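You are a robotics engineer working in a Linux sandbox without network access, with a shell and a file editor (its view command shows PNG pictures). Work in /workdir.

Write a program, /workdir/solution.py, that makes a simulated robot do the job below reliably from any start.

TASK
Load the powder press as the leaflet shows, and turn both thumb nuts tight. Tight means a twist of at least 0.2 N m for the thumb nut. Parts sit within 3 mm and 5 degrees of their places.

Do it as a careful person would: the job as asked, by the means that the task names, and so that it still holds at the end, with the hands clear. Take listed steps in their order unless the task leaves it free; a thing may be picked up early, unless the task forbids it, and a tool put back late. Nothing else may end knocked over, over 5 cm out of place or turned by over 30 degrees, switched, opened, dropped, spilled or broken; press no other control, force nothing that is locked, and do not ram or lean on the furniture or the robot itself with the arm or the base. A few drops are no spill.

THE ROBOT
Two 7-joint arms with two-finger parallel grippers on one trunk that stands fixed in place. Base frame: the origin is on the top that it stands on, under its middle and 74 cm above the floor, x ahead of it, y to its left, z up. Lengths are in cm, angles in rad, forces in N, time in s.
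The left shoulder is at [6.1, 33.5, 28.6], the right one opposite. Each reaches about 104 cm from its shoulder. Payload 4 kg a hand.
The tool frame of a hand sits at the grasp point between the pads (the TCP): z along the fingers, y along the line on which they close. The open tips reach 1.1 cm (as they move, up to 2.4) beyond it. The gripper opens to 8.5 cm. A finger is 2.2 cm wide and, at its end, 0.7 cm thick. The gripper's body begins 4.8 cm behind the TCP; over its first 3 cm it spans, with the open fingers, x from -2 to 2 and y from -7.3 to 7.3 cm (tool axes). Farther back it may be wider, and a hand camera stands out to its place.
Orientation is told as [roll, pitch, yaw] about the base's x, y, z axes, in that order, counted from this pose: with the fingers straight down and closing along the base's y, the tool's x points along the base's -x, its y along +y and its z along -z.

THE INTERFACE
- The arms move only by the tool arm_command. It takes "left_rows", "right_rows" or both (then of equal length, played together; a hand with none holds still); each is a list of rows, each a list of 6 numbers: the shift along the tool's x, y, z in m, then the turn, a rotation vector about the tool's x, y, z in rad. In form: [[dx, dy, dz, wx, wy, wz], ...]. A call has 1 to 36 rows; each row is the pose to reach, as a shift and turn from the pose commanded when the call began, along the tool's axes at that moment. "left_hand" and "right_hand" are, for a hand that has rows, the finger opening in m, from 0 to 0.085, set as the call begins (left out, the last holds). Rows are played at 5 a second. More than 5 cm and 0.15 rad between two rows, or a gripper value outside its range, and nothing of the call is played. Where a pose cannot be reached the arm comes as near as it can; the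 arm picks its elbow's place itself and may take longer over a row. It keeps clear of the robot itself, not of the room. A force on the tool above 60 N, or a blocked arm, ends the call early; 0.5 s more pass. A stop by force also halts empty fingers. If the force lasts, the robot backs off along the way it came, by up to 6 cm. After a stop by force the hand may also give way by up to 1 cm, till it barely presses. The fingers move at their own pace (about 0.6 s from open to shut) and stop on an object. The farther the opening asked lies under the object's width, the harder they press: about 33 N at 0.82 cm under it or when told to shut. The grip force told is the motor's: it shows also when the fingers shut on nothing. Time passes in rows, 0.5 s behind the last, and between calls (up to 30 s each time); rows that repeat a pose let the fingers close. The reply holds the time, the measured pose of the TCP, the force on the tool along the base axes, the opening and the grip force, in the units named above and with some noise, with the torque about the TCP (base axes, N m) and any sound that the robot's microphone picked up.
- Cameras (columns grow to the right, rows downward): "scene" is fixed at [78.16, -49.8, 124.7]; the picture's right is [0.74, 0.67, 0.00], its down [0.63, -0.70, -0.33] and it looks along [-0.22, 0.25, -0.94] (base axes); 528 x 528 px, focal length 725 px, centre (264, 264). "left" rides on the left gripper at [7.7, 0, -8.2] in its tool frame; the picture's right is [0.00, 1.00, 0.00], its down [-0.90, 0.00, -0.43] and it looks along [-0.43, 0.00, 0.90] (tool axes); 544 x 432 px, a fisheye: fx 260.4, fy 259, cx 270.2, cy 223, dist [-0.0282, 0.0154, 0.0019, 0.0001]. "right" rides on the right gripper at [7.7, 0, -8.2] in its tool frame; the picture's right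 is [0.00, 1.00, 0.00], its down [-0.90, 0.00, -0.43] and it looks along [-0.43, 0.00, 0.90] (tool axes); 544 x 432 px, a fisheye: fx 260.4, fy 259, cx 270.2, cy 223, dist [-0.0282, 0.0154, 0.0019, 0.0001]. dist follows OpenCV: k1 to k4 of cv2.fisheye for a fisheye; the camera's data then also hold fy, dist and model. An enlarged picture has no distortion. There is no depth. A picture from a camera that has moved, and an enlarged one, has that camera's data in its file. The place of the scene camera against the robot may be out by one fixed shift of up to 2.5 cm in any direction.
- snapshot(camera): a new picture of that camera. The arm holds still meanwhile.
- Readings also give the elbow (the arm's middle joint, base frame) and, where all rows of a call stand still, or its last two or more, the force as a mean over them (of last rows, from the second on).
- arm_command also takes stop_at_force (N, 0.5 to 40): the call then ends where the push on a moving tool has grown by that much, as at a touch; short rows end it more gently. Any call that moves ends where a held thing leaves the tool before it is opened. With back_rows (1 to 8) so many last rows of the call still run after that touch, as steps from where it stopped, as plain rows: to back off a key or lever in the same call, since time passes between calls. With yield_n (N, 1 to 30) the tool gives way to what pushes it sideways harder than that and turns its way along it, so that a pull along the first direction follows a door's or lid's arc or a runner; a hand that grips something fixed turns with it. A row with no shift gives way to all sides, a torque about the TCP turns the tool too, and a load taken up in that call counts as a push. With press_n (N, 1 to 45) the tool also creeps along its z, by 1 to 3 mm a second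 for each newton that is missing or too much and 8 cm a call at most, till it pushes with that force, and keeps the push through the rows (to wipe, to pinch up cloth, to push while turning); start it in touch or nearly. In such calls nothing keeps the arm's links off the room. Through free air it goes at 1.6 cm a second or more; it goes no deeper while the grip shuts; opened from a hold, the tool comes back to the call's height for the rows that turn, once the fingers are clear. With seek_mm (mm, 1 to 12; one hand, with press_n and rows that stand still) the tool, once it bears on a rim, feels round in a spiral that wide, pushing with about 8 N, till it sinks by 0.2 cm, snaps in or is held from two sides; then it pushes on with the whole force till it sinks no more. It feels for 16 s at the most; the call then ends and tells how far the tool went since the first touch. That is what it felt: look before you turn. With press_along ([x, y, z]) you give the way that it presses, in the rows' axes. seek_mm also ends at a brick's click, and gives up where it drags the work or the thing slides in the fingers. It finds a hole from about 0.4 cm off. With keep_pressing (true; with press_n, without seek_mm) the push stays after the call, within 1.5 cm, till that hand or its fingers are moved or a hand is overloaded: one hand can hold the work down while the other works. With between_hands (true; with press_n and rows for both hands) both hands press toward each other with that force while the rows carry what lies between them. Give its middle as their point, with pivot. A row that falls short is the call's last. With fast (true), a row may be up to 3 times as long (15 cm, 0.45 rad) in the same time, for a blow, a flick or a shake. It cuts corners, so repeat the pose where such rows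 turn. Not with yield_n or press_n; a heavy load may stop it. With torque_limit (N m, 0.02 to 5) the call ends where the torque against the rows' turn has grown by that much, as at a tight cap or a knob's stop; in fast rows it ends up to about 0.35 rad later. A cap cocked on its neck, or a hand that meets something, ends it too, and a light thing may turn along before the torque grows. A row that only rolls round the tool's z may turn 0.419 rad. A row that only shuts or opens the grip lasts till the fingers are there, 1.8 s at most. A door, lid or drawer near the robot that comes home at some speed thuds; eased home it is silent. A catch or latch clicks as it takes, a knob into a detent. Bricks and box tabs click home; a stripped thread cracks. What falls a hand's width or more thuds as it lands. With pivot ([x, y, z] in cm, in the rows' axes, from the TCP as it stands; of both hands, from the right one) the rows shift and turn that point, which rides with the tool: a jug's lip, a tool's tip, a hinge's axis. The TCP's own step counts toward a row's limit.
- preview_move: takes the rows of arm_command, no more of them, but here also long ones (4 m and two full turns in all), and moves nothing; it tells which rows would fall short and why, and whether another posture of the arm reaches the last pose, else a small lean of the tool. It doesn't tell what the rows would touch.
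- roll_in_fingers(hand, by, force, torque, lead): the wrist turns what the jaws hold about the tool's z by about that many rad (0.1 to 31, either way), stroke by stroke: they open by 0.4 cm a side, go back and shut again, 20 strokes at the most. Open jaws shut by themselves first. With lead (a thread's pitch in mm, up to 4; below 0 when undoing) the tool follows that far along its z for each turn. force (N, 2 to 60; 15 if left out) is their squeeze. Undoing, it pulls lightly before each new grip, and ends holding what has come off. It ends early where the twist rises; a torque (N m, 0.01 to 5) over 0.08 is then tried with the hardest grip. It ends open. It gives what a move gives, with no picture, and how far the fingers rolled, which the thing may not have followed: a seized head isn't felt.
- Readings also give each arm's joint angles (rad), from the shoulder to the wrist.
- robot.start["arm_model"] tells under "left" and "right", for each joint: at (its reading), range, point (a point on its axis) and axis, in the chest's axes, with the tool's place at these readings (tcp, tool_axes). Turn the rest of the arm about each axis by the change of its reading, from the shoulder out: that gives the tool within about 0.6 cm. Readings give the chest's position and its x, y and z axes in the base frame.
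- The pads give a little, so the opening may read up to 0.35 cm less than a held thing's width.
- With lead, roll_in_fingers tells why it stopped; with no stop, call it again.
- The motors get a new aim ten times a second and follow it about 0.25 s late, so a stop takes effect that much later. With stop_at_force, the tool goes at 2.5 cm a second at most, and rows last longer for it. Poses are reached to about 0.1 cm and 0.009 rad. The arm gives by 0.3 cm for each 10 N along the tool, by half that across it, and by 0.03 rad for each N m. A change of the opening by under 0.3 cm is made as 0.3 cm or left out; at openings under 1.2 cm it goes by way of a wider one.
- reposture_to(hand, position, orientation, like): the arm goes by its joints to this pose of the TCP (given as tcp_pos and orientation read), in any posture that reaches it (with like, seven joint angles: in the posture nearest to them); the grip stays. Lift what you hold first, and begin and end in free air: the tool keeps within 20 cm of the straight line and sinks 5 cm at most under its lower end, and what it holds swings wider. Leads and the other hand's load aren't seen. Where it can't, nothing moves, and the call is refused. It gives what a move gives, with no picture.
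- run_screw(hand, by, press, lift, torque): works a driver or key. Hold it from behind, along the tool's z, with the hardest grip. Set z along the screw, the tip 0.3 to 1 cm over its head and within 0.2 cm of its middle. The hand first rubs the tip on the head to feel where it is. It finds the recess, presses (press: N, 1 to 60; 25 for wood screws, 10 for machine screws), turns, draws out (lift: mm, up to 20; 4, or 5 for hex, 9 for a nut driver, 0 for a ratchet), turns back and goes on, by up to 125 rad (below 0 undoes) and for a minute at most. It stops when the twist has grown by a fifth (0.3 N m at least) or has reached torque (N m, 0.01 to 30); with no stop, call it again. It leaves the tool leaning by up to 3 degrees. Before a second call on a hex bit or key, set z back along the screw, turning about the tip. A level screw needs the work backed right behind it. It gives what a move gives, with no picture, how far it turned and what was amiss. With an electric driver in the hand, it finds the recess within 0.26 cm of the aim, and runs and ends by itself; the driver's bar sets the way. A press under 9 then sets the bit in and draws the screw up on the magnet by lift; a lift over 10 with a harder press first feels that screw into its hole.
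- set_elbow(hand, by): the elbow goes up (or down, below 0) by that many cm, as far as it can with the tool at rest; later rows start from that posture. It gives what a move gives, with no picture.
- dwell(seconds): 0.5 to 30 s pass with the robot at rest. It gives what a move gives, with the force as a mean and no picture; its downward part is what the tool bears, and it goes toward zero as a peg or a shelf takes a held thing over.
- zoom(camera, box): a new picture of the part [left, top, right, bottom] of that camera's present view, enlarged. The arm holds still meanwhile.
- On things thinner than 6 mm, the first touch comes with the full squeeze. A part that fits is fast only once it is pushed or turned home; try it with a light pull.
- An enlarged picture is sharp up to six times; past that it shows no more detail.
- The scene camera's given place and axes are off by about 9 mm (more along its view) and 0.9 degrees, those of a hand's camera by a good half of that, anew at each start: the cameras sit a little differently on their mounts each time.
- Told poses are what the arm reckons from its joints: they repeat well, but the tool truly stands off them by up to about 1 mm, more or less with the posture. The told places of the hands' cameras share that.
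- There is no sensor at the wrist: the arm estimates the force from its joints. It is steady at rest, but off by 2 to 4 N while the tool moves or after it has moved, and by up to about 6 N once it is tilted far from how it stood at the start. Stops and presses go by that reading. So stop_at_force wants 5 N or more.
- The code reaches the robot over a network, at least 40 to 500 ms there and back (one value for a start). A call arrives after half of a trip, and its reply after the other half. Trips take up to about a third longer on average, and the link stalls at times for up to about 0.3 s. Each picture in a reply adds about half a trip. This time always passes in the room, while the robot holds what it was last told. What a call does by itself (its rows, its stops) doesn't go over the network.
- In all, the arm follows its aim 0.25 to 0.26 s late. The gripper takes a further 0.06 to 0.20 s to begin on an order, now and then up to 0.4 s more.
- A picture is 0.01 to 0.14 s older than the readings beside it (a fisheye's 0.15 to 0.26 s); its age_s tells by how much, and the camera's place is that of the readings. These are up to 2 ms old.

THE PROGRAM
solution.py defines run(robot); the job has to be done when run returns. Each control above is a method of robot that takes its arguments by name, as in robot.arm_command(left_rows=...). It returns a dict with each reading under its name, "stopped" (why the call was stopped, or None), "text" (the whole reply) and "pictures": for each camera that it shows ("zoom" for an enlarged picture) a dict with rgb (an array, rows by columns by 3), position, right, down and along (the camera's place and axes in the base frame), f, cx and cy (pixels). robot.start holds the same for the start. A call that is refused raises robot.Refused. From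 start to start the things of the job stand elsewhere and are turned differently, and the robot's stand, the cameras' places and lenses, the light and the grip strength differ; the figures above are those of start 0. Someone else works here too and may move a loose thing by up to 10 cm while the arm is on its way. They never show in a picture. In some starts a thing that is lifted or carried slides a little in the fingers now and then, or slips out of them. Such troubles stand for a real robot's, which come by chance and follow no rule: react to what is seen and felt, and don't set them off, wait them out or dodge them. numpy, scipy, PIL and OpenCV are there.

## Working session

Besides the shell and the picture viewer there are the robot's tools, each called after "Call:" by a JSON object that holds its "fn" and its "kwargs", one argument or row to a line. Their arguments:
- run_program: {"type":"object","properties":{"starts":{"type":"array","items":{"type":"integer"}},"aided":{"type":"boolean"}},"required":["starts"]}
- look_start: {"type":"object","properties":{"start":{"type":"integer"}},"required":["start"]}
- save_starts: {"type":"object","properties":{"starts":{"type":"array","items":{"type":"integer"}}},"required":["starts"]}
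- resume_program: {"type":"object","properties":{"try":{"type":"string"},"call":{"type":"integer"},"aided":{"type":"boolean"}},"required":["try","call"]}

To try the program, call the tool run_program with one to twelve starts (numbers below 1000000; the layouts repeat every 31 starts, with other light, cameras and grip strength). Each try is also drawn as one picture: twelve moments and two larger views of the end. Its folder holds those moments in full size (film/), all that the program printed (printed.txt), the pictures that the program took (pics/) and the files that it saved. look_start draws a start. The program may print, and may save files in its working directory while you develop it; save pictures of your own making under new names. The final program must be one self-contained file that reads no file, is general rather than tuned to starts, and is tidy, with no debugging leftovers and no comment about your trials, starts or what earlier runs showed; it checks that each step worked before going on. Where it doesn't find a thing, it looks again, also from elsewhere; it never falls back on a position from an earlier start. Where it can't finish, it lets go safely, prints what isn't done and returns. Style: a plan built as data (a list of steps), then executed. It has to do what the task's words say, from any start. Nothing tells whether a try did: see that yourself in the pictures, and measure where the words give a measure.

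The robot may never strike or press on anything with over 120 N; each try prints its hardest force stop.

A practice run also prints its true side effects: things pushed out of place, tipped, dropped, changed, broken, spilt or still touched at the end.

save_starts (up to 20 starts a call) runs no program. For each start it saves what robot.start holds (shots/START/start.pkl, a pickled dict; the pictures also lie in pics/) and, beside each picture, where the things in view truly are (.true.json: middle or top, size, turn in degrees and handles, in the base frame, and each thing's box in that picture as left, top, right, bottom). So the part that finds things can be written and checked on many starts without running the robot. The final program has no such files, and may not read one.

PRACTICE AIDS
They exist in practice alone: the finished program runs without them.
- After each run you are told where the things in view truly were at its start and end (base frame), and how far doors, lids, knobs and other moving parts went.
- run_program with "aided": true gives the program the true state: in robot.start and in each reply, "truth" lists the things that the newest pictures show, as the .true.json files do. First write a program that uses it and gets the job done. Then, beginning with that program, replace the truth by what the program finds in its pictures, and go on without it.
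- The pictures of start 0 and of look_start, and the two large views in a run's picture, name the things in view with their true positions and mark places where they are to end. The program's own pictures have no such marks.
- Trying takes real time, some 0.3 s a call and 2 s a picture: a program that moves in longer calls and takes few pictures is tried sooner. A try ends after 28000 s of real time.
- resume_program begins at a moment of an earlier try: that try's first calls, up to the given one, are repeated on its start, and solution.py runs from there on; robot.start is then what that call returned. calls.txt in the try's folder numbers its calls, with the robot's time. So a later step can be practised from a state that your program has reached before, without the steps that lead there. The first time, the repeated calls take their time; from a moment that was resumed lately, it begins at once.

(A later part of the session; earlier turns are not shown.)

```bash
cd /workdir; cat src/a_core.py src/b_shapes.py
```

```text
"""Loads the powder press as its leaflet shows and turns both thumb nuts tight.

The right arm does the work. Parts are found by colour and outline in the hand camera's pictures,
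and their poses are measured by fitting edge models to enlarged pictures. Lengths are in cm.
"""
import itertools
from dataclasses import dataclass
from functools import cached_property, reduce

import cv2
import numpy as np
from scipy.spatial.transform import Rotation

X, Y, Z = np.eye(3)
PI = np.pi


class Trouble(Exception):
    """Something did not go as planned."""


# ---------------------------------------------------------------- geometry

def turn(vector):
    return Rotation.from_rotvec(vector).as_matrix()


def turn_of(matrix):
    return Rotation.from_matrix(matrix).as_rotvec()


def unit(vector):
    return vector / np.maximum(np.linalg.norm(vector, axis=-1, keepdims=True), 1e-9)


def swing(a, b):
    """The shortest turn, as a rotation vector, that takes direction a to direction b."""
    axis = np.cross(a, b)
    size = np.linalg.norm(axis)
    return (axis / size if size > 1e-9 else X) * np.arctan2(size, np.dot(a, b))


def angle(a, b):
    return float(np.linalg.norm(swing(a, b)))


def wrap(value, near=0.0, period=2 * PI):
    return near + (value - near + period / 2) % period - period / 2


class Pose:
    def __init__(self, p=(0, 0, 0), R=np.eye(3)):
        self.p, self.R = np.array(p, float), R

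    def __call__(self, points):
        return np.asarray(points, float) @ self.R.T + self.p

    def __matmul__(self, other):
        return Pose(self(other.p), self.R @ other.R)

    def local(self, points):
        return (np.asarray(points, float) - self.p) @ self.R

    def inverse(self):
        return Pose(-self.p @ self.R, self.R.T)

    def moved(self, shift, spin=(0, 0, 0)):
        return Pose(self.p + shift, turn(spin) @ self.R)

    def at_height(self, z):
        return Pose([self.p[0], self.p[1], z], self.R)

    @property
    def axis(self):
        return self.R[:, 2]

    @property
    def heading(self):
        return np.arctan2(self.R[1, 0], self.R[0, 0])


# ---------------------------------------------------------------- the arm

FINGERS_DOWN = np.diag([-1.0, 1.0, -1.0])
SHOULDER = np.array([6.1, -33.5, 28.6])
WRIST_TO_TCP = 31.0
WRIST_REACH = (26.5, 71.5)
OPEN = 8.5
TRAVEL_Z = 14.0


def hand_axes(yaw, lean=(0, 0, 0)):
    return turn(lean) @ turn(yaw * Z) @ FINGERS_DOWN


def yaw_and_lean(R, near=PI):
    lean = swing(-Z, R[:, 2])
    return wrap(Pose(R=turn(-lean) @ R @ FINGERS_DOWN).heading, near), lean


def reachable(pose, slack=0.0):
    return WRIST_REACH[0] - slack < np.linalg.norm(pose([0, 0, -WRIST_TO_TCP]) - SHOULDER) < WRIST_REACH[1] + slack


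def drawn_back(pose):
    """The pose moved back along the fingers to the height for travel."""
    return pose.moved(pose.axis * max(TRAVEL_Z - 1 - pose.p[2], 0) / pose.axis[2])


def tip_reach(opening):
    """How far the fingertips stand beyond the TCP."""
    return np.sqrt(5.75 ** 2 - (opening / 2 - 0.55) ** 2) - 3.33


class Arm:
    def __init__(self, robot, side):
        self.robot, self.side = robot, side
        self.offset = np.zeros(3)  # from the arm's own reckoning to the one that the pictures carry
        self.reply, self.settled = robot.start, True

    def read(self, name):
        return self.reply[f"{self.side}_{name}"]

    @property
    def pose(self):
        R = Rotation.from_euler("xyz", self.read("orientation")).as_matrix() @ FINGERS_DOWN
        return Pose(self.read("tcp_pos") + self.offset, R)

    @property
    def opening(self):
        return self.read("grip_width")

    def call(self, control, **arguments):
        self.reply, self.settled = getattr(self.robot, control)(**arguments), control == "dwell"
        return self.reply["stopped"]

    def play(self, rows, opening=None, **options):
        options[f"{self.side}_rows"] = [[float(v) for v in row] for row in rows]
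        if opening is not None:
            options[f"{self.side}_hand"] = float(np.clip(opening, 0, OPEN)) / 100
        return self.call("arm_command", **options)

    def grip(self, opening):
        self.play([np.zeros(6)] * 4, opening)

    def path(self, goals, step):
        """Poses a row apart, resting for a row at each goal. The working hand's yaw stays within its wrist's range."""
        here = self.pose
        working = self.side == "right"
        yaw, lean = yaw_and_lean(here.R, PI + self.read("joint angles")[6] if working else 0.0)
        state, states = np.r_[here.p, lean, yaw], []
        for goal in goals:
            yaw, lean = yaw_and_lean(goal.R, state[6])
            if working and abs(yaw - state[6]) > 0.2:
                yaw = wrap(yaw, PI)
            change = np.r_[goal.p, lean, yaw] - state
            count = int(max(np.linalg.norm(change[:3]) / step, (np.linalg.norm(change[3:6]) + abs(change[6])) / 0.135)) + 1
            states += [state + change * min((k + 1) / count, 1) for k in range(count + 1)]
            state = states[-1]
        return [Pose(s[:3], hand_axes(s[6], s[3:6])) for s in states]

    def move(self, *goals, step=4.0, **options):
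        """Goes through the goals; returns why it was stopped, or None."""
        return self.follow(self.path(goals, step), **options)

    def follow(self, poses, opening=None, **options):
        while poses:
            here, rows = self.pose.inverse(), []
            while poses and len(rows) < 36 and (not rows or np.linalg.norm(rows[-1][3:]) < 2.7):
                row = here @ poses.pop(0)
                rows.append(np.r_[row.p / 100, turn_of(row.R)])
            stopped = self.play(rows, opening, **options)
            if stopped:
                return stopped
            if np.linalg.norm(here(self.pose.p) - row.p) > 0.6 or np.linalg.norm(turn_of(row.R.T @ here.R @ self.pose.R)) > 0.06:
                return "the arm fell short"
        return None

    def go(self, *goals, **options):
        stopped = self.move(*goals, **options)
        if stopped:
            raise Trouble(stopped)

    def rise(self):
        """Draws the hand back along its fingers till it is above everything on the table."""
        if self.pose.p[2] < TRAVEL_Z - 1.5:
            self.move(drawn_back(self.pose), step=2.0)
        if self.pose.p[2] < TRAVEL_Z - 1.5:
            raise Trouble("the hand cannot rise")

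    def travel(self, goal, opening=None):
        """Goes to the goal by a way above everything on the table; the fingers move once they are up there."""
        self.rise()
        self.go(drawn_back(goal), opening=opening)
        if goal.p[2] < TRAVEL_Z - 1:
            self.go(goal, step=0.5, stop_at_force=10)

    def reposture(self):
        """Takes the working posture: elbow up, wrist in the middle of its range."""
        stopped = self.call("reposture_to", hand=self.side, position=[48, -28, 30], orientation=[0, 0, PI],
                            like=[0.2, 0.45, 0.1, 1.45, 0.0, 1.2, 0.0])
        if stopped:
            raise Trouble(stopped)


# ---------------------------------------------------------------- the hand camera

MOUNT = Pose([7.7, 0.0, -8.1], np.array([[0, -0.9028, -0.43], [1, 0, 0], [0, -0.43, 0.9028]]))


def mount_error(values):
    return Pose(values[:3], turn(values[3:6]))


class View:
    """A picture of the hand camera, with the pose of the tool when it was taken."""

    def __init__(self, picture, opening, error):
        self.lens, self.rgb, self.opening = picture, picture["rgb"], opening
        u, _, v = np.linalg.svd(np.c_[picture["right"], picture["down"], picture["along"]])
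        self.told = Pose(picture["position"], u @ v)
        self.tool = self.told @ MOUNT.inverse()
        self.camera = self.told @ error
        self.smooth = cv2.GaussianBlur(np.log(self.rgb + np.float32(15)), (0, 0), 0.8)

    def project(self, points, camera=None):
        return to_pixels(self.lens, (camera or self.camera).local(points))

    def scale(self, point):
        """Pixels to the cm at that point."""
        return self.lens["f"] / max(self.camera.local(point)[2], 1.0)

    def inside(self, pixels, border=3):
        height, width = self.rgb.shape[:2]
        return ((pixels > border) & (pixels < [width - 1 - border, height - 1 - border])).all(-1)

    def sample(self, pixels):
        pixels = pixels.astype(np.float32)
        return cv2.remap(self.smooth, pixels[..., 0], pixels[..., 1], cv2.INTER_LINEAR, borderMode=cv2.BORDER_REPLICATE)

    @cached_property
    def edge_maps(self):
        """The size of a cell in pixels, and for each of twelve directions how clear an edge each cell holds."""
        maps = [cv2.resize(cv2.dilate(m, np.ones((3, 3))), None, fx=0.25, fy=0.25, interpolation=cv2.INTER_AREA)
                for m in edge_evidence(self.smooth, 12)]
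        return 4, np.array([cv2.GaussianBlur(m, (0, 0), 0.7) for m in maps])


def edge_evidence(image, count):
    """For each of so many directions of an edge's normal, a map of how clearly such an edge shows."""
    dx, dy = (cv2.Sobel(image, cv2.CV_32F, *order, scale=0.125) for order in ((1, 0), (0, 1)))
    xx, xy, yy = (dx * dx).sum(-1), (dx * dy).sum(-1), (dy * dy).sum(-1)
    for a in np.arange(count) * PI / count:
        c, s = np.cos(a), np.sin(a)
        across = np.sqrt(np.abs(c * c * xx + 2 * c * s * xy + s * s * yy))
        along = np.sqrt(np.abs(s * s * xx - 2 * c * s * xy + c * c * yy))
        clear = np.maximum(across - 2 * along - 0.006, 0)
        yield (clear / (clear + 0.03)).astype(np.float32)


def to_pixels(lens, points):
    xy, depth = points[..., :2], points[..., 2:]
    if lens.get("model") == "fisheye":
        theta = np.arctan2(np.linalg.norm(xy, axis=-1, keepdims=True), depth)
        xy = unit(xy) * theta * (1 + sum(k * theta ** (2 * i + 2) for i, k in enumerate(lens["dist"])))
    else:
        xy = xy / np.maximum(depth, 0.1)
    return xy * [lens["f"], lens.get("fy", lens["f"])] + [lens["cx"] - 0.5, lens["cy"] - 0.5]


class Camera:
    def __init__(self, robot, arm):
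        self.robot, self.arm = robot, arm
        self.lens = robot.start["pictures"]["right"]
        self.error = Pose()

    def take(self, control, name, **arguments):
        if not self.arm.settled:
            self.arm.call("dwell", seconds=0.6)
        picture = getattr(self.robot, control)(camera="right", **arguments)["pictures"][name]
        view = View(picture, self.arm.opening, self.error)
        self.arm.offset = view.tool.p - self.arm.read("tcp_pos")
        return view

    def wide(self):
        return self.take("snapshot", "right")

    def close(self, points, margin):
        """An enlarged picture that holds the points with a margin round them."""
        around = np.asarray(points, float).reshape(-1, 1, 3) + margin * np.r_[np.eye(3), -np.eye(3)]
        pixels = to_pixels(self.lens, (self.arm.pose @ MOUNT @ self.error).local(around.reshape(-1, 3)))
        low, high = pixels.min(0), pixels.max(0)
        half = np.clip((high - low).max() / 2, 46, 170)
        middle = np.clip((low + high) / 2, half, np.array(self.lens["rgb"].shape[1::-1]) - half)
        box = [int(v) for v in np.r_[middle - half, middle + half]]
        return self.take("zoom", "zoom", box=box)


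def viewpoint(target, sideways):
    """A pose within reach, above everything on the table, from which the camera sees the target."""
    outward = unit((target - SHOULDER) * [1, 1, 0])
    for lean in np.radians([0, 8, -8, 16, -16, 24, -24, 32, -32, 40, -40]):
        R = hand_axes(PI, np.cross(outward, Z) * lean)
        pose = Pose(target + sideways * Y - R @ [2.5, 0, 12.0], R)
        pose = pose.at_height(max(pose.p[2], TRAVEL_Z + 5 * abs(lean)))
        if reachable(pose):
            return pose
    raise Trouble("it lies out of reach")


SURVEYS = [[Pose([x, -18, 32], hand_axes(PI / 2)) for x in (28, 47, 65)],
           [Pose([x, y, 26], hand_axes(PI, Y * lean)) for x, y, lean in
            ((68, -30, -0.3), (68, -10, -0.3), (46, -10, 0), (46, -30, 0), (28, -26, 0.2), (28, -12, 0.2))]]
CALIBRATION_VIEWS = [(5, -4, 21, PI / 2), (-4, -5, 14, PI / 2), (-6, -6, 15, PI), (4, 4, 16, 1.5 * PI),
                     (-3, 2, 21, 1.5 * PI), (4, 4, 20, PI), (0, 0, 13, PI)]


# ---------------------------------------------------------------- shapes

def corner_distance(*excess):
    """The signed distance from a solid, given how far a point lies beyond each of its bounds."""
    return np.sqrt(sum(np.maximum(e, 0) ** 2 for e in excess)) + np.minimum(reduce(np.maximum, excess), 0)


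def circle(radius, z, x=0.0, count=48):
    """Points on a level circle, each with its tangent."""
    a = np.arange(count) * 2 * PI / count
    return np.c_[x + radius * np.cos(a), radius * np.sin(a), z + 0 * a, -np.sin(a), np.cos(a), 0 * a]


def line(start, end, spacing=0.3):
    """Points on a line, each with its tangent."""
    span = np.subtract(end, start)
    count = max(int(np.linalg.norm(span) / spacing), 2)
    return np.c_[start + span * (np.arange(count)[:, None] + 0.5) / count, np.tile(unit(span), (count, 1))]


def rectangle(x, y, z):
    corners = [(x, y, z), (-x, y, z), (-x, -y, z), (x, -y, z)]
    return np.vstack([line(corners[k - 1], corners[k]) for k in range(4)])


@dataclass
class Tube:
    """An upright cylinder, hollow where it has a bore."""
    radius: float
    bottom: float
    top: float
    bore: float = -9.0
    x: float = 0.0

    def distance(self, points):
        r, z = np.hypot(points[..., 0] - self.x, points[..., 1]), points[..., 2]
        return corner_distance(np.maximum(r - self.radius, self.bore - r), np.maximum(self.bottom - z, z - self.top))

    def contour(self, eye):
        dx, dy = eye[0] - self.x, eye[1]
        spread = np.arccos(min(self.radius / np.hypot(dx, dy), 1.0))
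        feet = [[self.x + self.radius * np.cos(a), self.radius * np.sin(a), 0]
                for a in np.arctan2(dy, dx) + np.array([spread, -spread])]
        return [line(foot + (self.bottom + 0.2) * Z, foot + (self.top - 0.2) * Z) for foot in feet]


@dataclass
class Block:
    low: tuple
    high: tuple

    def distance(self, points):
        return corner_distance(*(np.maximum(self.low[k] - points[..., k], points[..., k] - self.high[k]) for k in range(3)))

    def contour(self, eye):
        return []


@dataclass(eq=False)
class Shape:
    """A rigid thing. Its origin is the middle of its underside."""
    name: str
    solids: list
    edges: list = ()
    face: np.ndarray = None  # points on top that show its colour
    colour: tuple = ()  # log red/green, log blue/green and log brightness, all against the work board
    radius: float = 0.0
    height: float = 0.0
    width: float = 0.0  # between the fingers
    grip_level: float = 0.0  # of the fingertips above its underside

    def distance(self, points):
        return reduce(np.minimum, (solid.distance(points) for solid in self.solids))

    def outline(self, eye):
        return np.vstack([*self.edges, *[edge for solid in self.solids for edge in solid.contour(eye)]])


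@dataclass(eq=False)
class Thing:
    shape: Shape
    pose: Pose

    def distance(self, points):
        return self.shape.distance(self.pose.local(points))

    @property
    def middle(self):
        return self.pose(self.shape.height / 2 * Z)

    @property
    def span(self):
        """Points along its length."""
        ends = {BRIDGE: [-5 * X, 5 * X], BED: [-6 * X - 3 * Y, 6 * X + 3 * Y, 6 * X - 3 * Y, 3 * Y - 6 * X]}
        return self.pose(np.array(ends.get(self.shape, [0 * X])) + self.shape.height / 2 * Z)


STUD_X, STUD_TOP, SHOULDER_TOP, BED_TOP, BOARD_TOP = 4.6, 9.4, 7.0, 2.6, 0.8
LEAD = 0.125  # of the studs' thread

PAN = Shape("pan", [Tube(1.85, 0, 1.0)], [circle(1.855, 1.0), circle(1.78, 1.0), circle(1.85, 0.08)],
            circle(1.2, 1.0), (0.45, 0.30, 0.25), 1.85, 1.0, 3.7, 0.45)
RING = Shape("ring", [Tube(2.5, 0, 2.0, 1.9)],
             [circle(2.48, 1.99), circle(2.01, 2.0), circle(1.9, 1.89), circle(2.5, 0.05), circle(1.9, 0.1)],
             circle(2.25, 2.0), (-0.12, 0.10, -0.4), 2.5, 2.0, 5.0, 0.6)
TILE = Shape("tile", [Tube(1.8, 0.1, 1.1)], [circle(1.8, 1.1), circle(1.7, 1.2), circle(1.8, 0.11)],
             circle(1.2, 1.2), (-0.95, 0.10, 0.15), 1.8, 1.2, 3.6, 0.7)
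PLUNGER = Shape("plunger", [Tube(1.8, 0.1, 0.86), Tube(1.1, 0.8, 2.37)],
                [circle(1.79, 0.86), circle(1.8, 0.1), circle(1.08, 2.37), circle(1.1, 0.9, count=24)],
                circle(0.7, 2.4), (-0.18, 0.12, 0.5), 1.8, 2.4, 2.2, 1.3)
BRIDGE = Shape("bridge", [Block((-6.2, -1.3, 0), (6.2, 1.3, 1.2))],
               [rectangle(6.165, 1.275, 1.2), rectangle(6.2, 1.3, 0.03), circle(0.475, 1.2, STUD_X), circle(0.475, 1.2, -STUD_X)],
               rectangle(3.5, 0.6, 1.2), (0.56, 0.06, -0.07), 1.3, 1.2, 2.6, 0.25)
NUT = Shape("nut", [Tube(1.5, 0.5, 1.5), Tube(1.0, 0, 0.5)],
            [circle(1.46, 1.5), circle(0.433, 1.5, count=36), circle(1.49, 0.5), circle(1.0, 0, count=16)],
            circle(1.0, 1.5), (0.03, -0.52, -0.1), 1.5, 1.5, 3.0, 0.45)
PARTS = (PAN, RING, TILE, PLUNGER, BRIDGE, NUT)

# The bed's origin lies on the table, under its middle.
BED = Shape("bed", [Block((-6.8, -4.2, BOARD_TOP), (6.8, 4.2, 2.56))]
            + [Tube(r, z0, z1, x=x) for x in (-STUD_X, STUD_X) for r, z0, z1 in ((0.7, 2.56, 6.96), (0.4, 6.96, 9.36))],
            [rectangle(6.8, 4.2, 2.56), circle(1.9, 2.56)]
            + [circle(r, z, x, n) for x in (-STUD_X, STUD_X) for r, z, n in ((0.7, 6.96, 24), (0.32, 9.36, 16))],
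            rectangle(6.0, 3.2, BED_TOP), (-0.26, 0.22, -0.19), 4.2, 2 * BED_TOP)
# The corner brackets and the two rests; the table and the work board. Both share the bed's origin.
FITTINGS = Shape("fittings", [Block((-7.4, -4.8, 0), (7.4, 4.8, 1.8)),
                              Block((-3.55, -13.1, 0), (-2.85, -9.9, 1.8)), Block((2.85, -13.1, 0), (3.55, -9.9, 1.8))])
GROUND = Shape("ground", [Block((-99, -99, -9), (99, 99, 0)), Block((-28, -18, -1), (28, 10, BOARD_TOP))])


def fingers(tool, opening):
    """The fingers as far as they hide things from the hand's camera."""
    near, tip = opening / 2 - 0.12, tip_reach(opening) + 0.1
    solids = []
    for y0, y1, z0, z1, x in ((near, near + 1.0, tip - 4, tip, 1.2), (near + 0.4, near + 3.5, -6, tip - 2.0, 1.5)):
        solids += [Block((-x, y0, z0), (x, y1, z1)), Block((-x, -y1, z0), (x, -y0, z1))]
    return Thing(Shape("fingers", solids), tool)
```

```bash
cd /workdir; cat src/c_fit.py src/c_spot.py src/d_plan.py
```

```text
# ---------------------------------------------------------------- fitting shapes to pictures

SIGHT_STEPS = np.r_[0.003:0.05:0.006, 0.05:0.85:0.016]
FREE = np.array([3, 3, 3, 1, 1, 1.0])
SLIDING = np.array([3, 3, 1e-4, 1e-5, 1e-5, 1])
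MOUNT_SPREAD = np.array([0.6, 0.6, 0.6, 0.015, 0.015, 0.015])


def in_sight(view, points, blockers):
    rays = points[:, None] + (view.camera.p - points)[:, None] * SIGHT_STEPS[:, None]
    seen = view.inside(view.project(points))
    for thing in blockers:
        seen[seen] = thing.distance(rays[seen]).min(-1) > -0.025
    return seen


@dataclass
class Edges:
    """Points on a thing's visible outline, and the pixels where they are taken to be."""
    view: View
    points: np.ndarray
    pixels: np.ndarray
    normals: np.ndarray
    strength: np.ndarray

    @classmethod
    def expected(cls, view, thing, blockers=()):
        outline = thing.shape.outline(thing.pose.local(view.camera.p))
        outline = outline[in_sight(view, thing.pose(outline[:, :3]), [thing, fingers(view.tool, view.opening), *blockers])]
        pixels = view.project(thing.pose(outline[:, :3]))
        along = unit(view.project(thing.pose(outline[:, :3] + 0.01 * outline[:, 3:])) - pixels)
        return cls(view, outline[:, :3], pixels, along[:, ::-1] * [1, -1], np.ones(len(pixels)))

    def snapped(self, reach):
        """Moves each pixel along its normal to the likeliest edge within about that reach."""
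        if not len(self.pixels):
            return self
        steps = np.arange(-reach - 1, reach + 1.01, 0.5)
        across = self.pixels[:, None] + self.normals[:, None] * steps[:, None]
        along = self.normals[:, None, ::-1] * [1, -1]
        profile = np.mean([self.view.sample(across + k * along) for k in (-2, -1, 0, 1, 2)], axis=0)
        slope = np.linalg.norm(profile[:, 2:] - profile[:, :-2], axis=2)
        before, here, after, steps = slope[:, :-2], slope[:, 1:-1], slope[:, 2:], steps[2:-2]
        merit = (here >= before) * (here > after) * np.sqrt(here) * np.exp(-0.5 * (steps / (0.8 * reach)) ** 2)
        best = (np.arange(len(merit)), merit.argmax(1))
        shift = steps[best[1]] + 0.25 * (before - after)[best] / np.minimum((before - 2 * here + after)[best], -1e-6) * (merit[best] > 0)
        strength = np.clip((here[best] * (merit[best] > 0) - 0.012) / 0.02, 0, 1)
        return Edges(self.view, self.points, self.pixels + self.normals * shift[:, None], self.normals, strength)

    def shifted(self, reach):
        """Shifts the whole outline to where the picture's edges match it best."""
        if not len(self.pixels):
            return self
        cell, maps = self.view.edge_maps
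        n = int(reach / cell) + 1
        maps = np.pad(maps, ((0, 0), (n, n), (n, n)))
        bins = np.round(np.arctan2(self.normals[:, 1], self.normals[:, 0]) / PI * len(maps)).astype(int) % len(maps)
        cells = ((self.pixels + 0.5) / cell).astype(int)
        votes = sum(maps[k, v:v + 2 * n + 1, u:u + 2 * n + 1] for k, (u, v) in zip(bins, cells))
        shift = (np.array(np.unravel_index(votes.argmax(), votes.shape))[::-1] - n) * cell
        return Edges(self.view, self.points, self.pixels + shift, self.normals, self.strength)

    def misfit(self, pose, error=None):
        camera = self.view.told @ error if error else None
        return ((self.view.project(pose(self.points), camera) - self.pixels) * self.normals).sum(1)


def solve(misfit, start, spread, weights, tolerance):
    """Robust least squares for the values, held toward zero by their spread."""
    residual = misfit(start)
    jacobian = np.array([misfit(start + 1e-4 * e) - residual for e in np.eye(len(start))]).T / 1e-4
    step, prior = np.zeros(len(start)), np.diag(9 / spread ** 2)
    for k in range(8):
        w = weights / (1 + ((residual + jacobian @ step) / tolerance) ** 2 * (k > 0))
        step = -np.linalg.solve((jacobian.T * w) @ jacobian + prior, (jacobian.T * w) @ residual + prior @ start)
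    return start + step


def adjust(thing, edges, tolerance, spread=FREE, anchor=None):
    """The thing, moved so that its outline lies on the edges."""
    anchor = anchor or thing.pose
    start = np.r_[thing.pose.p - anchor.p, turn_of(thing.pose.R @ anchor.R.T)]
    values = solve(lambda v: np.concatenate([e.misfit(anchor.moved(v[:3], v[3:])) for e in edges]),
                   start, spread, np.concatenate([e.strength for e in edges]), tolerance)
    return Thing(thing.shape, anchor.moved(values[:3], values[3:]))


def refine(thing, views, reaches, blockers=(), spread=FREE, anchor=None):
    for reach in reaches:
        edges = [Edges.expected(view, thing, blockers).snapped(reach) for view in views]
        thing = adjust(thing, edges, max(0.5, reach / 4), spread, anchor)
    return thing


def agreement(thing, views, blockers=()):
    """The share of the thing's visible outline that the pictures bear out."""
    edges = [Edges.expected(view, thing, blockers).snapped(3) for view in views]
    merit = np.concatenate([e.strength * np.exp(-0.5 * (e.misfit(thing.pose) / 1.2) ** 2) for e in edges])
    return float(merit.sum() / max(len(merit), 40 * len(views)))


def polish(thing, views, blockers=(), spread=FREE):
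    """Nudges a fit off neighbouring edges that may have caught it. Returns the best fit and its agreement."""
    camera, top = views[0].camera, thing.pose(thing.shape.height * Z)
    nudges = [(0.25 * unit(top - camera.p), 0 * Z)] + [(0.07 * axis, 0 * Z) for axis in camera.R.T[:2]]
    nudges += [(0 * Z, 0.05 * axis) for axis in thing.pose.R.T[:2]]
    best = thing, agreement(thing, views, blockers)
    for (shift, spin), sign in itertools.product(2 * nudges, (1, -1)):
        if best[1] > 0.9:
            break
        shift, spin = sign * shift * (spread[:3] > 0.1), sign * spin * (spread[3:] > 0.1)
        pose = best[0].pose
        nudged = Thing(thing.shape, Pose(top + shift + turn(spin) @ (pose.p - top), turn(spin) @ pose.R))
        nudged = refine(nudged, views, (4, 3, 2), blockers, spread)
        best = max(best, (nudged, agreement(nudged, views, blockers)), key=lambda fit: fit[1])
    return best


def locate(guesses, views, reach, blockers=(), spread=FREE):
    """The best fit that any of the guesses leads to, and its agreement. The reach is in cm."""
    fits = []
    for thing in guesses:
        edges = [Edges.expected(view, thing, blockers).shifted(reach * view.scale(thing.middle)) for view in views]
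        thing = adjust(thing, edges, 5.0, spread * [1, 1, 1, 0.02, 0.02, 0.02])
        thing = refine(thing, views, (10, 7, 5, 3), blockers, spread)
        fits.append((thing, agreement(thing, views, blockers)))
    thing = max(fits, key=lambda fit: fit[1])[0]
    return polish(refine(thing, views, (3, 2), blockers, spread), views, blockers, spread)


def plainest(expected, others, views, reach, blockers):
    """The thing at its expected height and lean, unless the pictures speak clearly for another pose."""
    plain = locate([expected], views, reach, blockers, SLIDING)
    if plain[1] > 0.88:
        return plain
    free = locate([plain[0], *others], views, reach, blockers)
    return free if free[1] > plain[1] + 0.08 else plain


def leanings(thing):
    """The thing as it may lie: level, or propped up on an edge."""
    if thing.shape is BRIDGE:
        spins = [thing.pose.R @ [roll, pitch, yaw] for roll in (0, -0.3, 0.3, -0.6, 0.6)
                 for pitch, yaw in ((0, 0), (0.12, 0), (-0.12, 0), (0, 0.06), (0, -0.06))]
    else:
        spins = [0 * Z, *circle(0.4, 0, count=8)[:, :3], *circle(0.8, 0, count=8)[:, :3]]
    return [Thing(thing.shape, Pose(thing.middle - turn(spin) @ (thing.middle - thing.pose.p), turn(spin) @ thing.pose.R))
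            for spin in spins]


def calibrate(bed, views):
    """Finds how the camera sits on its mount, together with the bed's pose, from pictures of the bed."""
    level = np.array([3, 3, 0.002, 0.002, 0.002, 0.2])
    guesses = [Thing(BED, bed.pose.moved(0, spin * Z)) for spin in (0, -0.04, 0.04)]
    fits = [locate(guesses, [view], 2.5, spread=FREE * [1, 1, 1, 0.05, 0.05, 0.2])[0] for view in views]
    edges = [Edges.expected(view, fit).snapped(2) for view, fit in zip(views, fits)]
    values = np.zeros(12)
    for tolerance, reach in ((10, 0), (3, 0), (1, 4), (0.7, 3), (0.5, 2), (0.5, 2), (0.5, 0)):
        values = solve(lambda v: np.concatenate([e.misfit(bed.pose.moved(v[:3], v[3:6]), mount_error(v[6:])) for e in edges]),
                       values, np.r_[level, MOUNT_SPREAD], np.concatenate([e.strength for e in edges]), tolerance)
        fit, error = Thing(BED, bed.pose.moved(values[:3], values[3:6])), mount_error(values[6:])
        for view in views:
            view.camera = view.told @ error
        if reach:
            edges = [Edges.expected(view, fit).snapped(reach) for view in views]
    return fit, error


# ---------------------------------------------------------------- spotting things in wide pictures

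CELL = 0.2
PLAN_Z = 1.8
PLAN = np.stack(np.meshgrid(np.arange(6, 96, CELL), np.arange(-42, 4, CELL), [PLAN_Z]), -1)[:, :, 0]
TABLE_EDGE = -38.0
FINGERS_ROW = 268  # the open fingers fill the picture from this row on


def tint(log_rgb):
    return np.stack([log_rgb[..., 0] - log_rgb[..., 1], log_rgb[..., 2] - log_rgb[..., 1], log_rgb.mean(-1)], -1)


def likeness(tints, shape):
    strong = np.hypot(*shape.colour[:2]) > 0.45
    leeway = np.array([0.2, 0.16, 0.5] if strong else [0.07, 0.06, 0.35 if shape is PLUNGER else 0.2])
    if shape is PAN or shape is BRIDGE:
        leeway[1] = 0.09
    return np.exp(-0.5 * (((tints - shape.colour) / leeway) ** 2).sum(-1))


class Overview:
    """A wide picture, redrawn as a plan of the table."""

    def __init__(self, view):
        self.eye = view.camera.p
        pixels = view.project(PLAN)
        image = view.sample(pixels)
        steepness = unit(self.eye - PLAN)[..., 2]
        seen = view.inside(pixels, 8) & (pixels[..., 1] < FINGERS_ROW) & (PLAN[..., 1] > TABLE_EDGE)
        self.trust = seen * np.clip((steepness - 0.6) / 0.3, 0, 1) ** 0.5
        tints = tint(image)
        shown = tints[self.trust > 0]
        warmth = shown[:, 0] - shown[:, 1]
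        self.board = np.median(shown[warmth >= np.percentile(warmth, [10, 85]).mean()], axis=0)
        self.tints = tints - self.board
        self.edges = [cv2.dilate(m, np.ones((2, 2))) for m in edge_evidence(image, 8)]

    def discs(self, shape):
        """Scored places of a round part."""
        x, y = np.meshgrid(*2 * [np.arange(-15, 16) * CELL])
        r, direction = np.hypot(x, y), np.round(np.arctan2(y, x) / PI * 8) % 16
        face = (r < shape.radius - 0.15) & (r > {RING: 1.8, NUT: 0.5}.get(shape, -1))
        rim = np.abs(r - shape.radius - 0.1) < 0.2
        colour = cv2.filter2D(likeness(self.tints, shape), -1, face / face.sum())
        arcs = [cv2.filter2D(m, -1, rim * (direction == k) / (rim * (direction == k)).sum()) for k, m in enumerate(2 * self.edges)]
        score = colour * np.exp(np.log(np.abs(arcs) + 0.03).mean(0)) * self.trust
        peaks = (score > 0.05) & (score == cv2.dilate(score, np.ones((15, 15))))
        return [(s, Pose(p - shape.height * Z)) for s, p in zip(score[peaks], PLAN[peaks])]

    def slabs(self, shape):
        """Scored places of the bridge or the bed."""
        size = np.subtract(shape.solids[0].high, shape.solids[0].low)[:2]
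        mask = cv2.morphologyEx(np.uint8((likeness(self.tints, shape) > 0.25) & (self.trust > 0)), cv2.MORPH_CLOSE, np.ones((3, 3)))
        mask = cv2.morphologyEx(mask, cv2.MORPH_OPEN, np.ones((5, 5)))
        for contour in cv2.findContours(mask, cv2.RETR_EXTERNAL, cv2.CHAIN_APPROX_SIMPLE)[0]:
            middle, sides, degrees = cv2.minAreaRect(contour)
            heading = wrap(np.radians(degrees) + (sides[0] < sides[1]) * PI / 2, 0, PI)
            misfit = (np.sort(sides)[::-1] * CELL - size) / (0.2 * size + 0.6)
            score = np.exp(-0.5 * misfit @ misfit) * self.trust[int(middle[1]), int(middle[0])]
            if score > 0.02:
                place = PLAN[0, 0] + np.r_[middle, 0] * CELL
                top = BED_TOP if shape is BED else 2.5
                place += (self.eye - place) * (top - PLAN_Z) / (self.eye[2] - PLAN_Z)
                yield score, Pose(place - shape.solids[0].high[2] * Z, turn(heading * Z))

    def shows(self, point):
        """Where that point appears in the plan."""
        return point + (point - self.eye) * (point[2] - PLAN_Z) / (self.eye[2] - point[2])


def spot(overviews, shape, seated=()):
    """Rough places of things of that shape, the likeliest first, leaving out those that are seated."""
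    found = []
    for overview in overviews:
        taken = [overview.shows(thing.middle) for thing in seated if thing.shape is shape]
        found += [(score, Thing(shape, pose)) for score, pose in (overview.slabs if shape in (BED, BRIDGE) else overview.discs)(shape)
                  if all(np.linalg.norm((pose.p - point)[:2]) > 2.5 for point in taken)]
    places = []
    for score, thing in sorted(found, key=lambda entry: -entry[0]):
        twin = next((entry for entry in places if np.linalg.norm(entry[1].middle - thing.middle) < 2.4), None)
        if twin:
            twin[0] += score / 2
        else:
            places.append([score, thing])
    return sorted(places, key=lambda entry: -entry[0])


# ---------------------------------------------------------------- planning grips and ways

APPROACH = 4.0
SQUARE = 0.2  # a part that is more askew in the hand is set down and gripped anew


def hand_cloud(opening):
    """Balls (x, y, z, radius) that cover the hand, in the tool frame."""
    balls = [(0, 0, z, r) for z, r in ((-9, 4.2), (-13, 4.5), (-17, 4.5), (-23, 5.5), (-30, 6))] + [(8.2, 0, -9.5, 3), (5, 0, -10, 3)]
    for rise in (0, 0.5, 1, 1.7, 2.4, 3.1, 3.8, 4.6, 5.5, 6.5, 7.5, 8.5, 9.5, 11):
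        outer = min(opening / 2 + np.interp(rise, [0, 1.7, 4.6, 9.2], [0.75, 1.3, 3.1, 4.8]), 7.4)
        half = np.interp(rise, [0, 1.7, 4.6, 6], [1.1, 1.35, 1.4, 2.0])
        across = np.linspace(opening / 2, outer, 2 + int(rise / 1.5))
        balls += [(x, side * y, tip_reach(opening) - rise, 0.3 * (rise > 2))
                  for x in np.linspace(-half, half, 5) for y in across for side in (1, -1)]
    return np.array(balls)


def part_cloud(shape, pose):
    points = pose(np.vstack(shape.edges)[::2, :3])
    return np.c_[points, np.zeros(len(points))]


def clearance(poses, cloud, obstacles):
    """How far the cloud stays from the obstacles at all these poses."""
    points = np.array([pose(cloud[:, :3]) for pose in poses])
    return min((thing.distance(points) - cloud[:, 3]).min() for thing in obstacles)


def raised(way, last, cloud, obstacles):
    """The level way, climbing ahead of whatever the cloud would meet and ending at the last height or above.
    None where there is no such way."""
    def free(pose):
        return reachable(pose, 1.0) and clearance([pose], cloud, obstacles) > 0.6

    heights, z = [], way[0].p[2]
    for pose in way:
        while not free(pose.at_height(z)):
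            z += 0.5
            if z > TRAVEL_Z + 6:
                return None
        heights.append(z)
    heights[-1] = max(z, last)
    way = [pose.at_height(max(z - 2.0 * max(ahead - 2, 0) for ahead, z in enumerate(heights[k:]))) for k, pose in enumerate(way)]
    return way if all(map(free, way)) else None


def keep_out(thing):
    """The room that a roughly located part may take up."""
    shape = thing.shape
    solid = Block((-6.5, -1.7, 0), (6.5, 1.7, 3.9)) if shape is BRIDGE else Tube(shape.radius + 0.4, 0, shape.height + 1.2)
    return Thing(Shape("room", [solid]), Pose(thing.middle * [1, 1, 0], turn(thing.pose.heading * Z)))


def leaflet_room(frame):
    """The leaflet leans back behind the board."""
    return Thing(Shape("leaflet", [Block((-31, 0, 0), (31, 20, 32))]), frame @ Pose([0, 13.0, 0], turn(-0.56 * X)))


@dataclass
class Grip:
    cost: float
    tool: Pose
    opening: float


def grips(part):
    """Ways to grip the part. One that is askew costs more, as the part must then be set down and gripped anew."""
    shape, axis = part.shape, part.pose.axis
    sideways = np.cross(unit((part.middle - SHOULDER) * [1, 1, 0]), Z)
    leans = [swing(Z, axis) * share for share in (1, 0.5)] + [sideways * lean for lean in (0, 0.07, -0.07, 0.15, -0.15, 0.3, -0.3, 0.45, -0.45)]
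    gripped = part.pose(circle(1.1, 2.0)[:, :3] if shape is PLUNGER else np.vstack(shape.edges)[:, :3])
    for lean in leans:
        if shape is BRIDGE:
            heading = Pose(R=turn(-lean) @ part.pose.R).heading
            yaws = [yaw for yaw in (wrap(heading, PI), wrap(heading + PI, PI)) if abs(yaw - PI) < 2.8]
        else:
            yaws = PI + np.arange(-20, 21) * PI / 24
        for yaw in yaws:
            R = hand_axes(yaw, lean)
            skew, askew = abs(R[:, 1] @ axis), angle(-R[:, 2], axis)
            if np.linalg.norm(lean) > 0.5 or (skew > 0.1 and shape is not BRIDGE):
                continue
            width = np.ptp(gripped @ R[:, 1])
            cost = 3 * (askew > SQUARE - 0.03) + 2 * askew + 3 * skew * (shape is not BRIDGE) + 0.5 * np.linalg.norm(lean) + 0.12 * abs(yaw - PI)
            for higher, gap, along in itertools.product((0, 0.15, 0.3, 0.5), (1.2, 0.7), (0, 1.2, -1.2, 2.4, -2.4) if shape is BRIDGE else (0,)):
                level = shape.grip_level + higher
                if level < shape.height - 0.34:
                    tips = part.pose(level * Z) if skew <= 0.1 else part.middle + (0.65 - higher / 2) * R[:, 2]
                    tool = Pose(tips + along * part.pose.R[:, 0] - tip_reach(width) * R[:, 2], R)
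                    if reachable(tool) and reachable(drawn_back(tool)):
                        yield Grip(cost + 2 * higher + 0.8 * (1.2 - gap) + 0.8 * abs(along), tool, width + gap)


def choose_grip(part, obstacles, failed=()):
    """The cheapest grip with room for the hand, unlike the grips that failed."""
    best = None
    for grip in sorted(grips(part), key=lambda grip: grip.cost):
        if best and grip.cost >= best.cost:
            break
        way = [grip.tool.moved(-back * grip.tool.axis) for back in (0, 2, 4, 7)]
        shut = hand_cloud(part.shape.width + 0.3)
        room = min(clearance(way, hand_cloud(grip.opening), obstacles), clearance(way[:1], shut, obstacles))
        if room > 0.1 and (part.shape is not PLUNGER or clearance(way[:1], shut, [part]) > 0.08):
            grip.cost += 2 * max(0.4 - room, 0) + sum(np.linalg.norm(turn_of(grip.tool.R @ R.T)) < 0.3 for R in failed)
            best = min(best or grip, grip, key=lambda grip: grip.cost)
    if not best:
        raise Trouble("there is no room for the fingers")
    return best


def levelled(tool, part, heading=None):
    """The tool's axes with which the held part lies level, and along that heading if one is given."""
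    spin = turn(swing(part.axis, Z))
    if heading is not None:
        spin = turn(wrap(heading - Pose(R=spin @ part.R).heading, 0, PI) * Z) @ spin
    return spin @ tool.R


def choose_rest(shape, tool, grasp, opening, frame, obstacles):
    """The tool's pose with which the held part lies on a free place of the board, as level as the hand allows."""
    part = tool @ grasp
    load, hand = part_cloud(shape, grasp), hand_cloud(opening + 0.8)
    places = frame([(x, y, BOARD_TOP) for x in np.arange(-24, 24.1, 2) for y in np.arange(-15, 6.1, 2)])
    places = [place for place in places if 28 < np.linalg.norm((place - SHOULDER)[:2]) < 66]
    yaw, lean = yaw_and_lean(levelled(tool, part))
    for margin, share in itertools.product((2.0, 0.7), (1, 0.75, 0.5, 0.25, 0)):
        options = []
        for spin in np.array([0, 1, -1, 2, -2, 3, -3, 4, -4]) * PI / 4:
            R = hand_axes(yaw + spin, turn(spin * Z) @ lean * share)
            lowest = (load[:, :3] @ R[2]).min()
            if np.linalg.norm(lean) * share < 0.55 and abs(yaw + spin - PI) < 2.7 and (hand[:, :3] @ R[2] - hand[:, 3]).min() > lowest + 0.1:
                offset = np.r_[(R @ grasp.p)[:2], lowest]
                options += [(np.linalg.norm(place - part.p) + 4 * abs(spin), Pose(place - offset, R)) for place in places]
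        for _, pose in sorted(options, key=lambda option: option[0]):
            on_board = (np.abs(frame.local(pose(load[:, :3]))[:, :2] + [0, 4]) < [27.5, 13.5]).all()
            if (on_board and reachable(pose) and reachable(drawn_back(pose))
                    and clearance([pose], load, obstacles) > margin and clearance([pose], hand, obstacles) > 0.6):
                return pose
    raise Trouble("there is no free place on the board")
```

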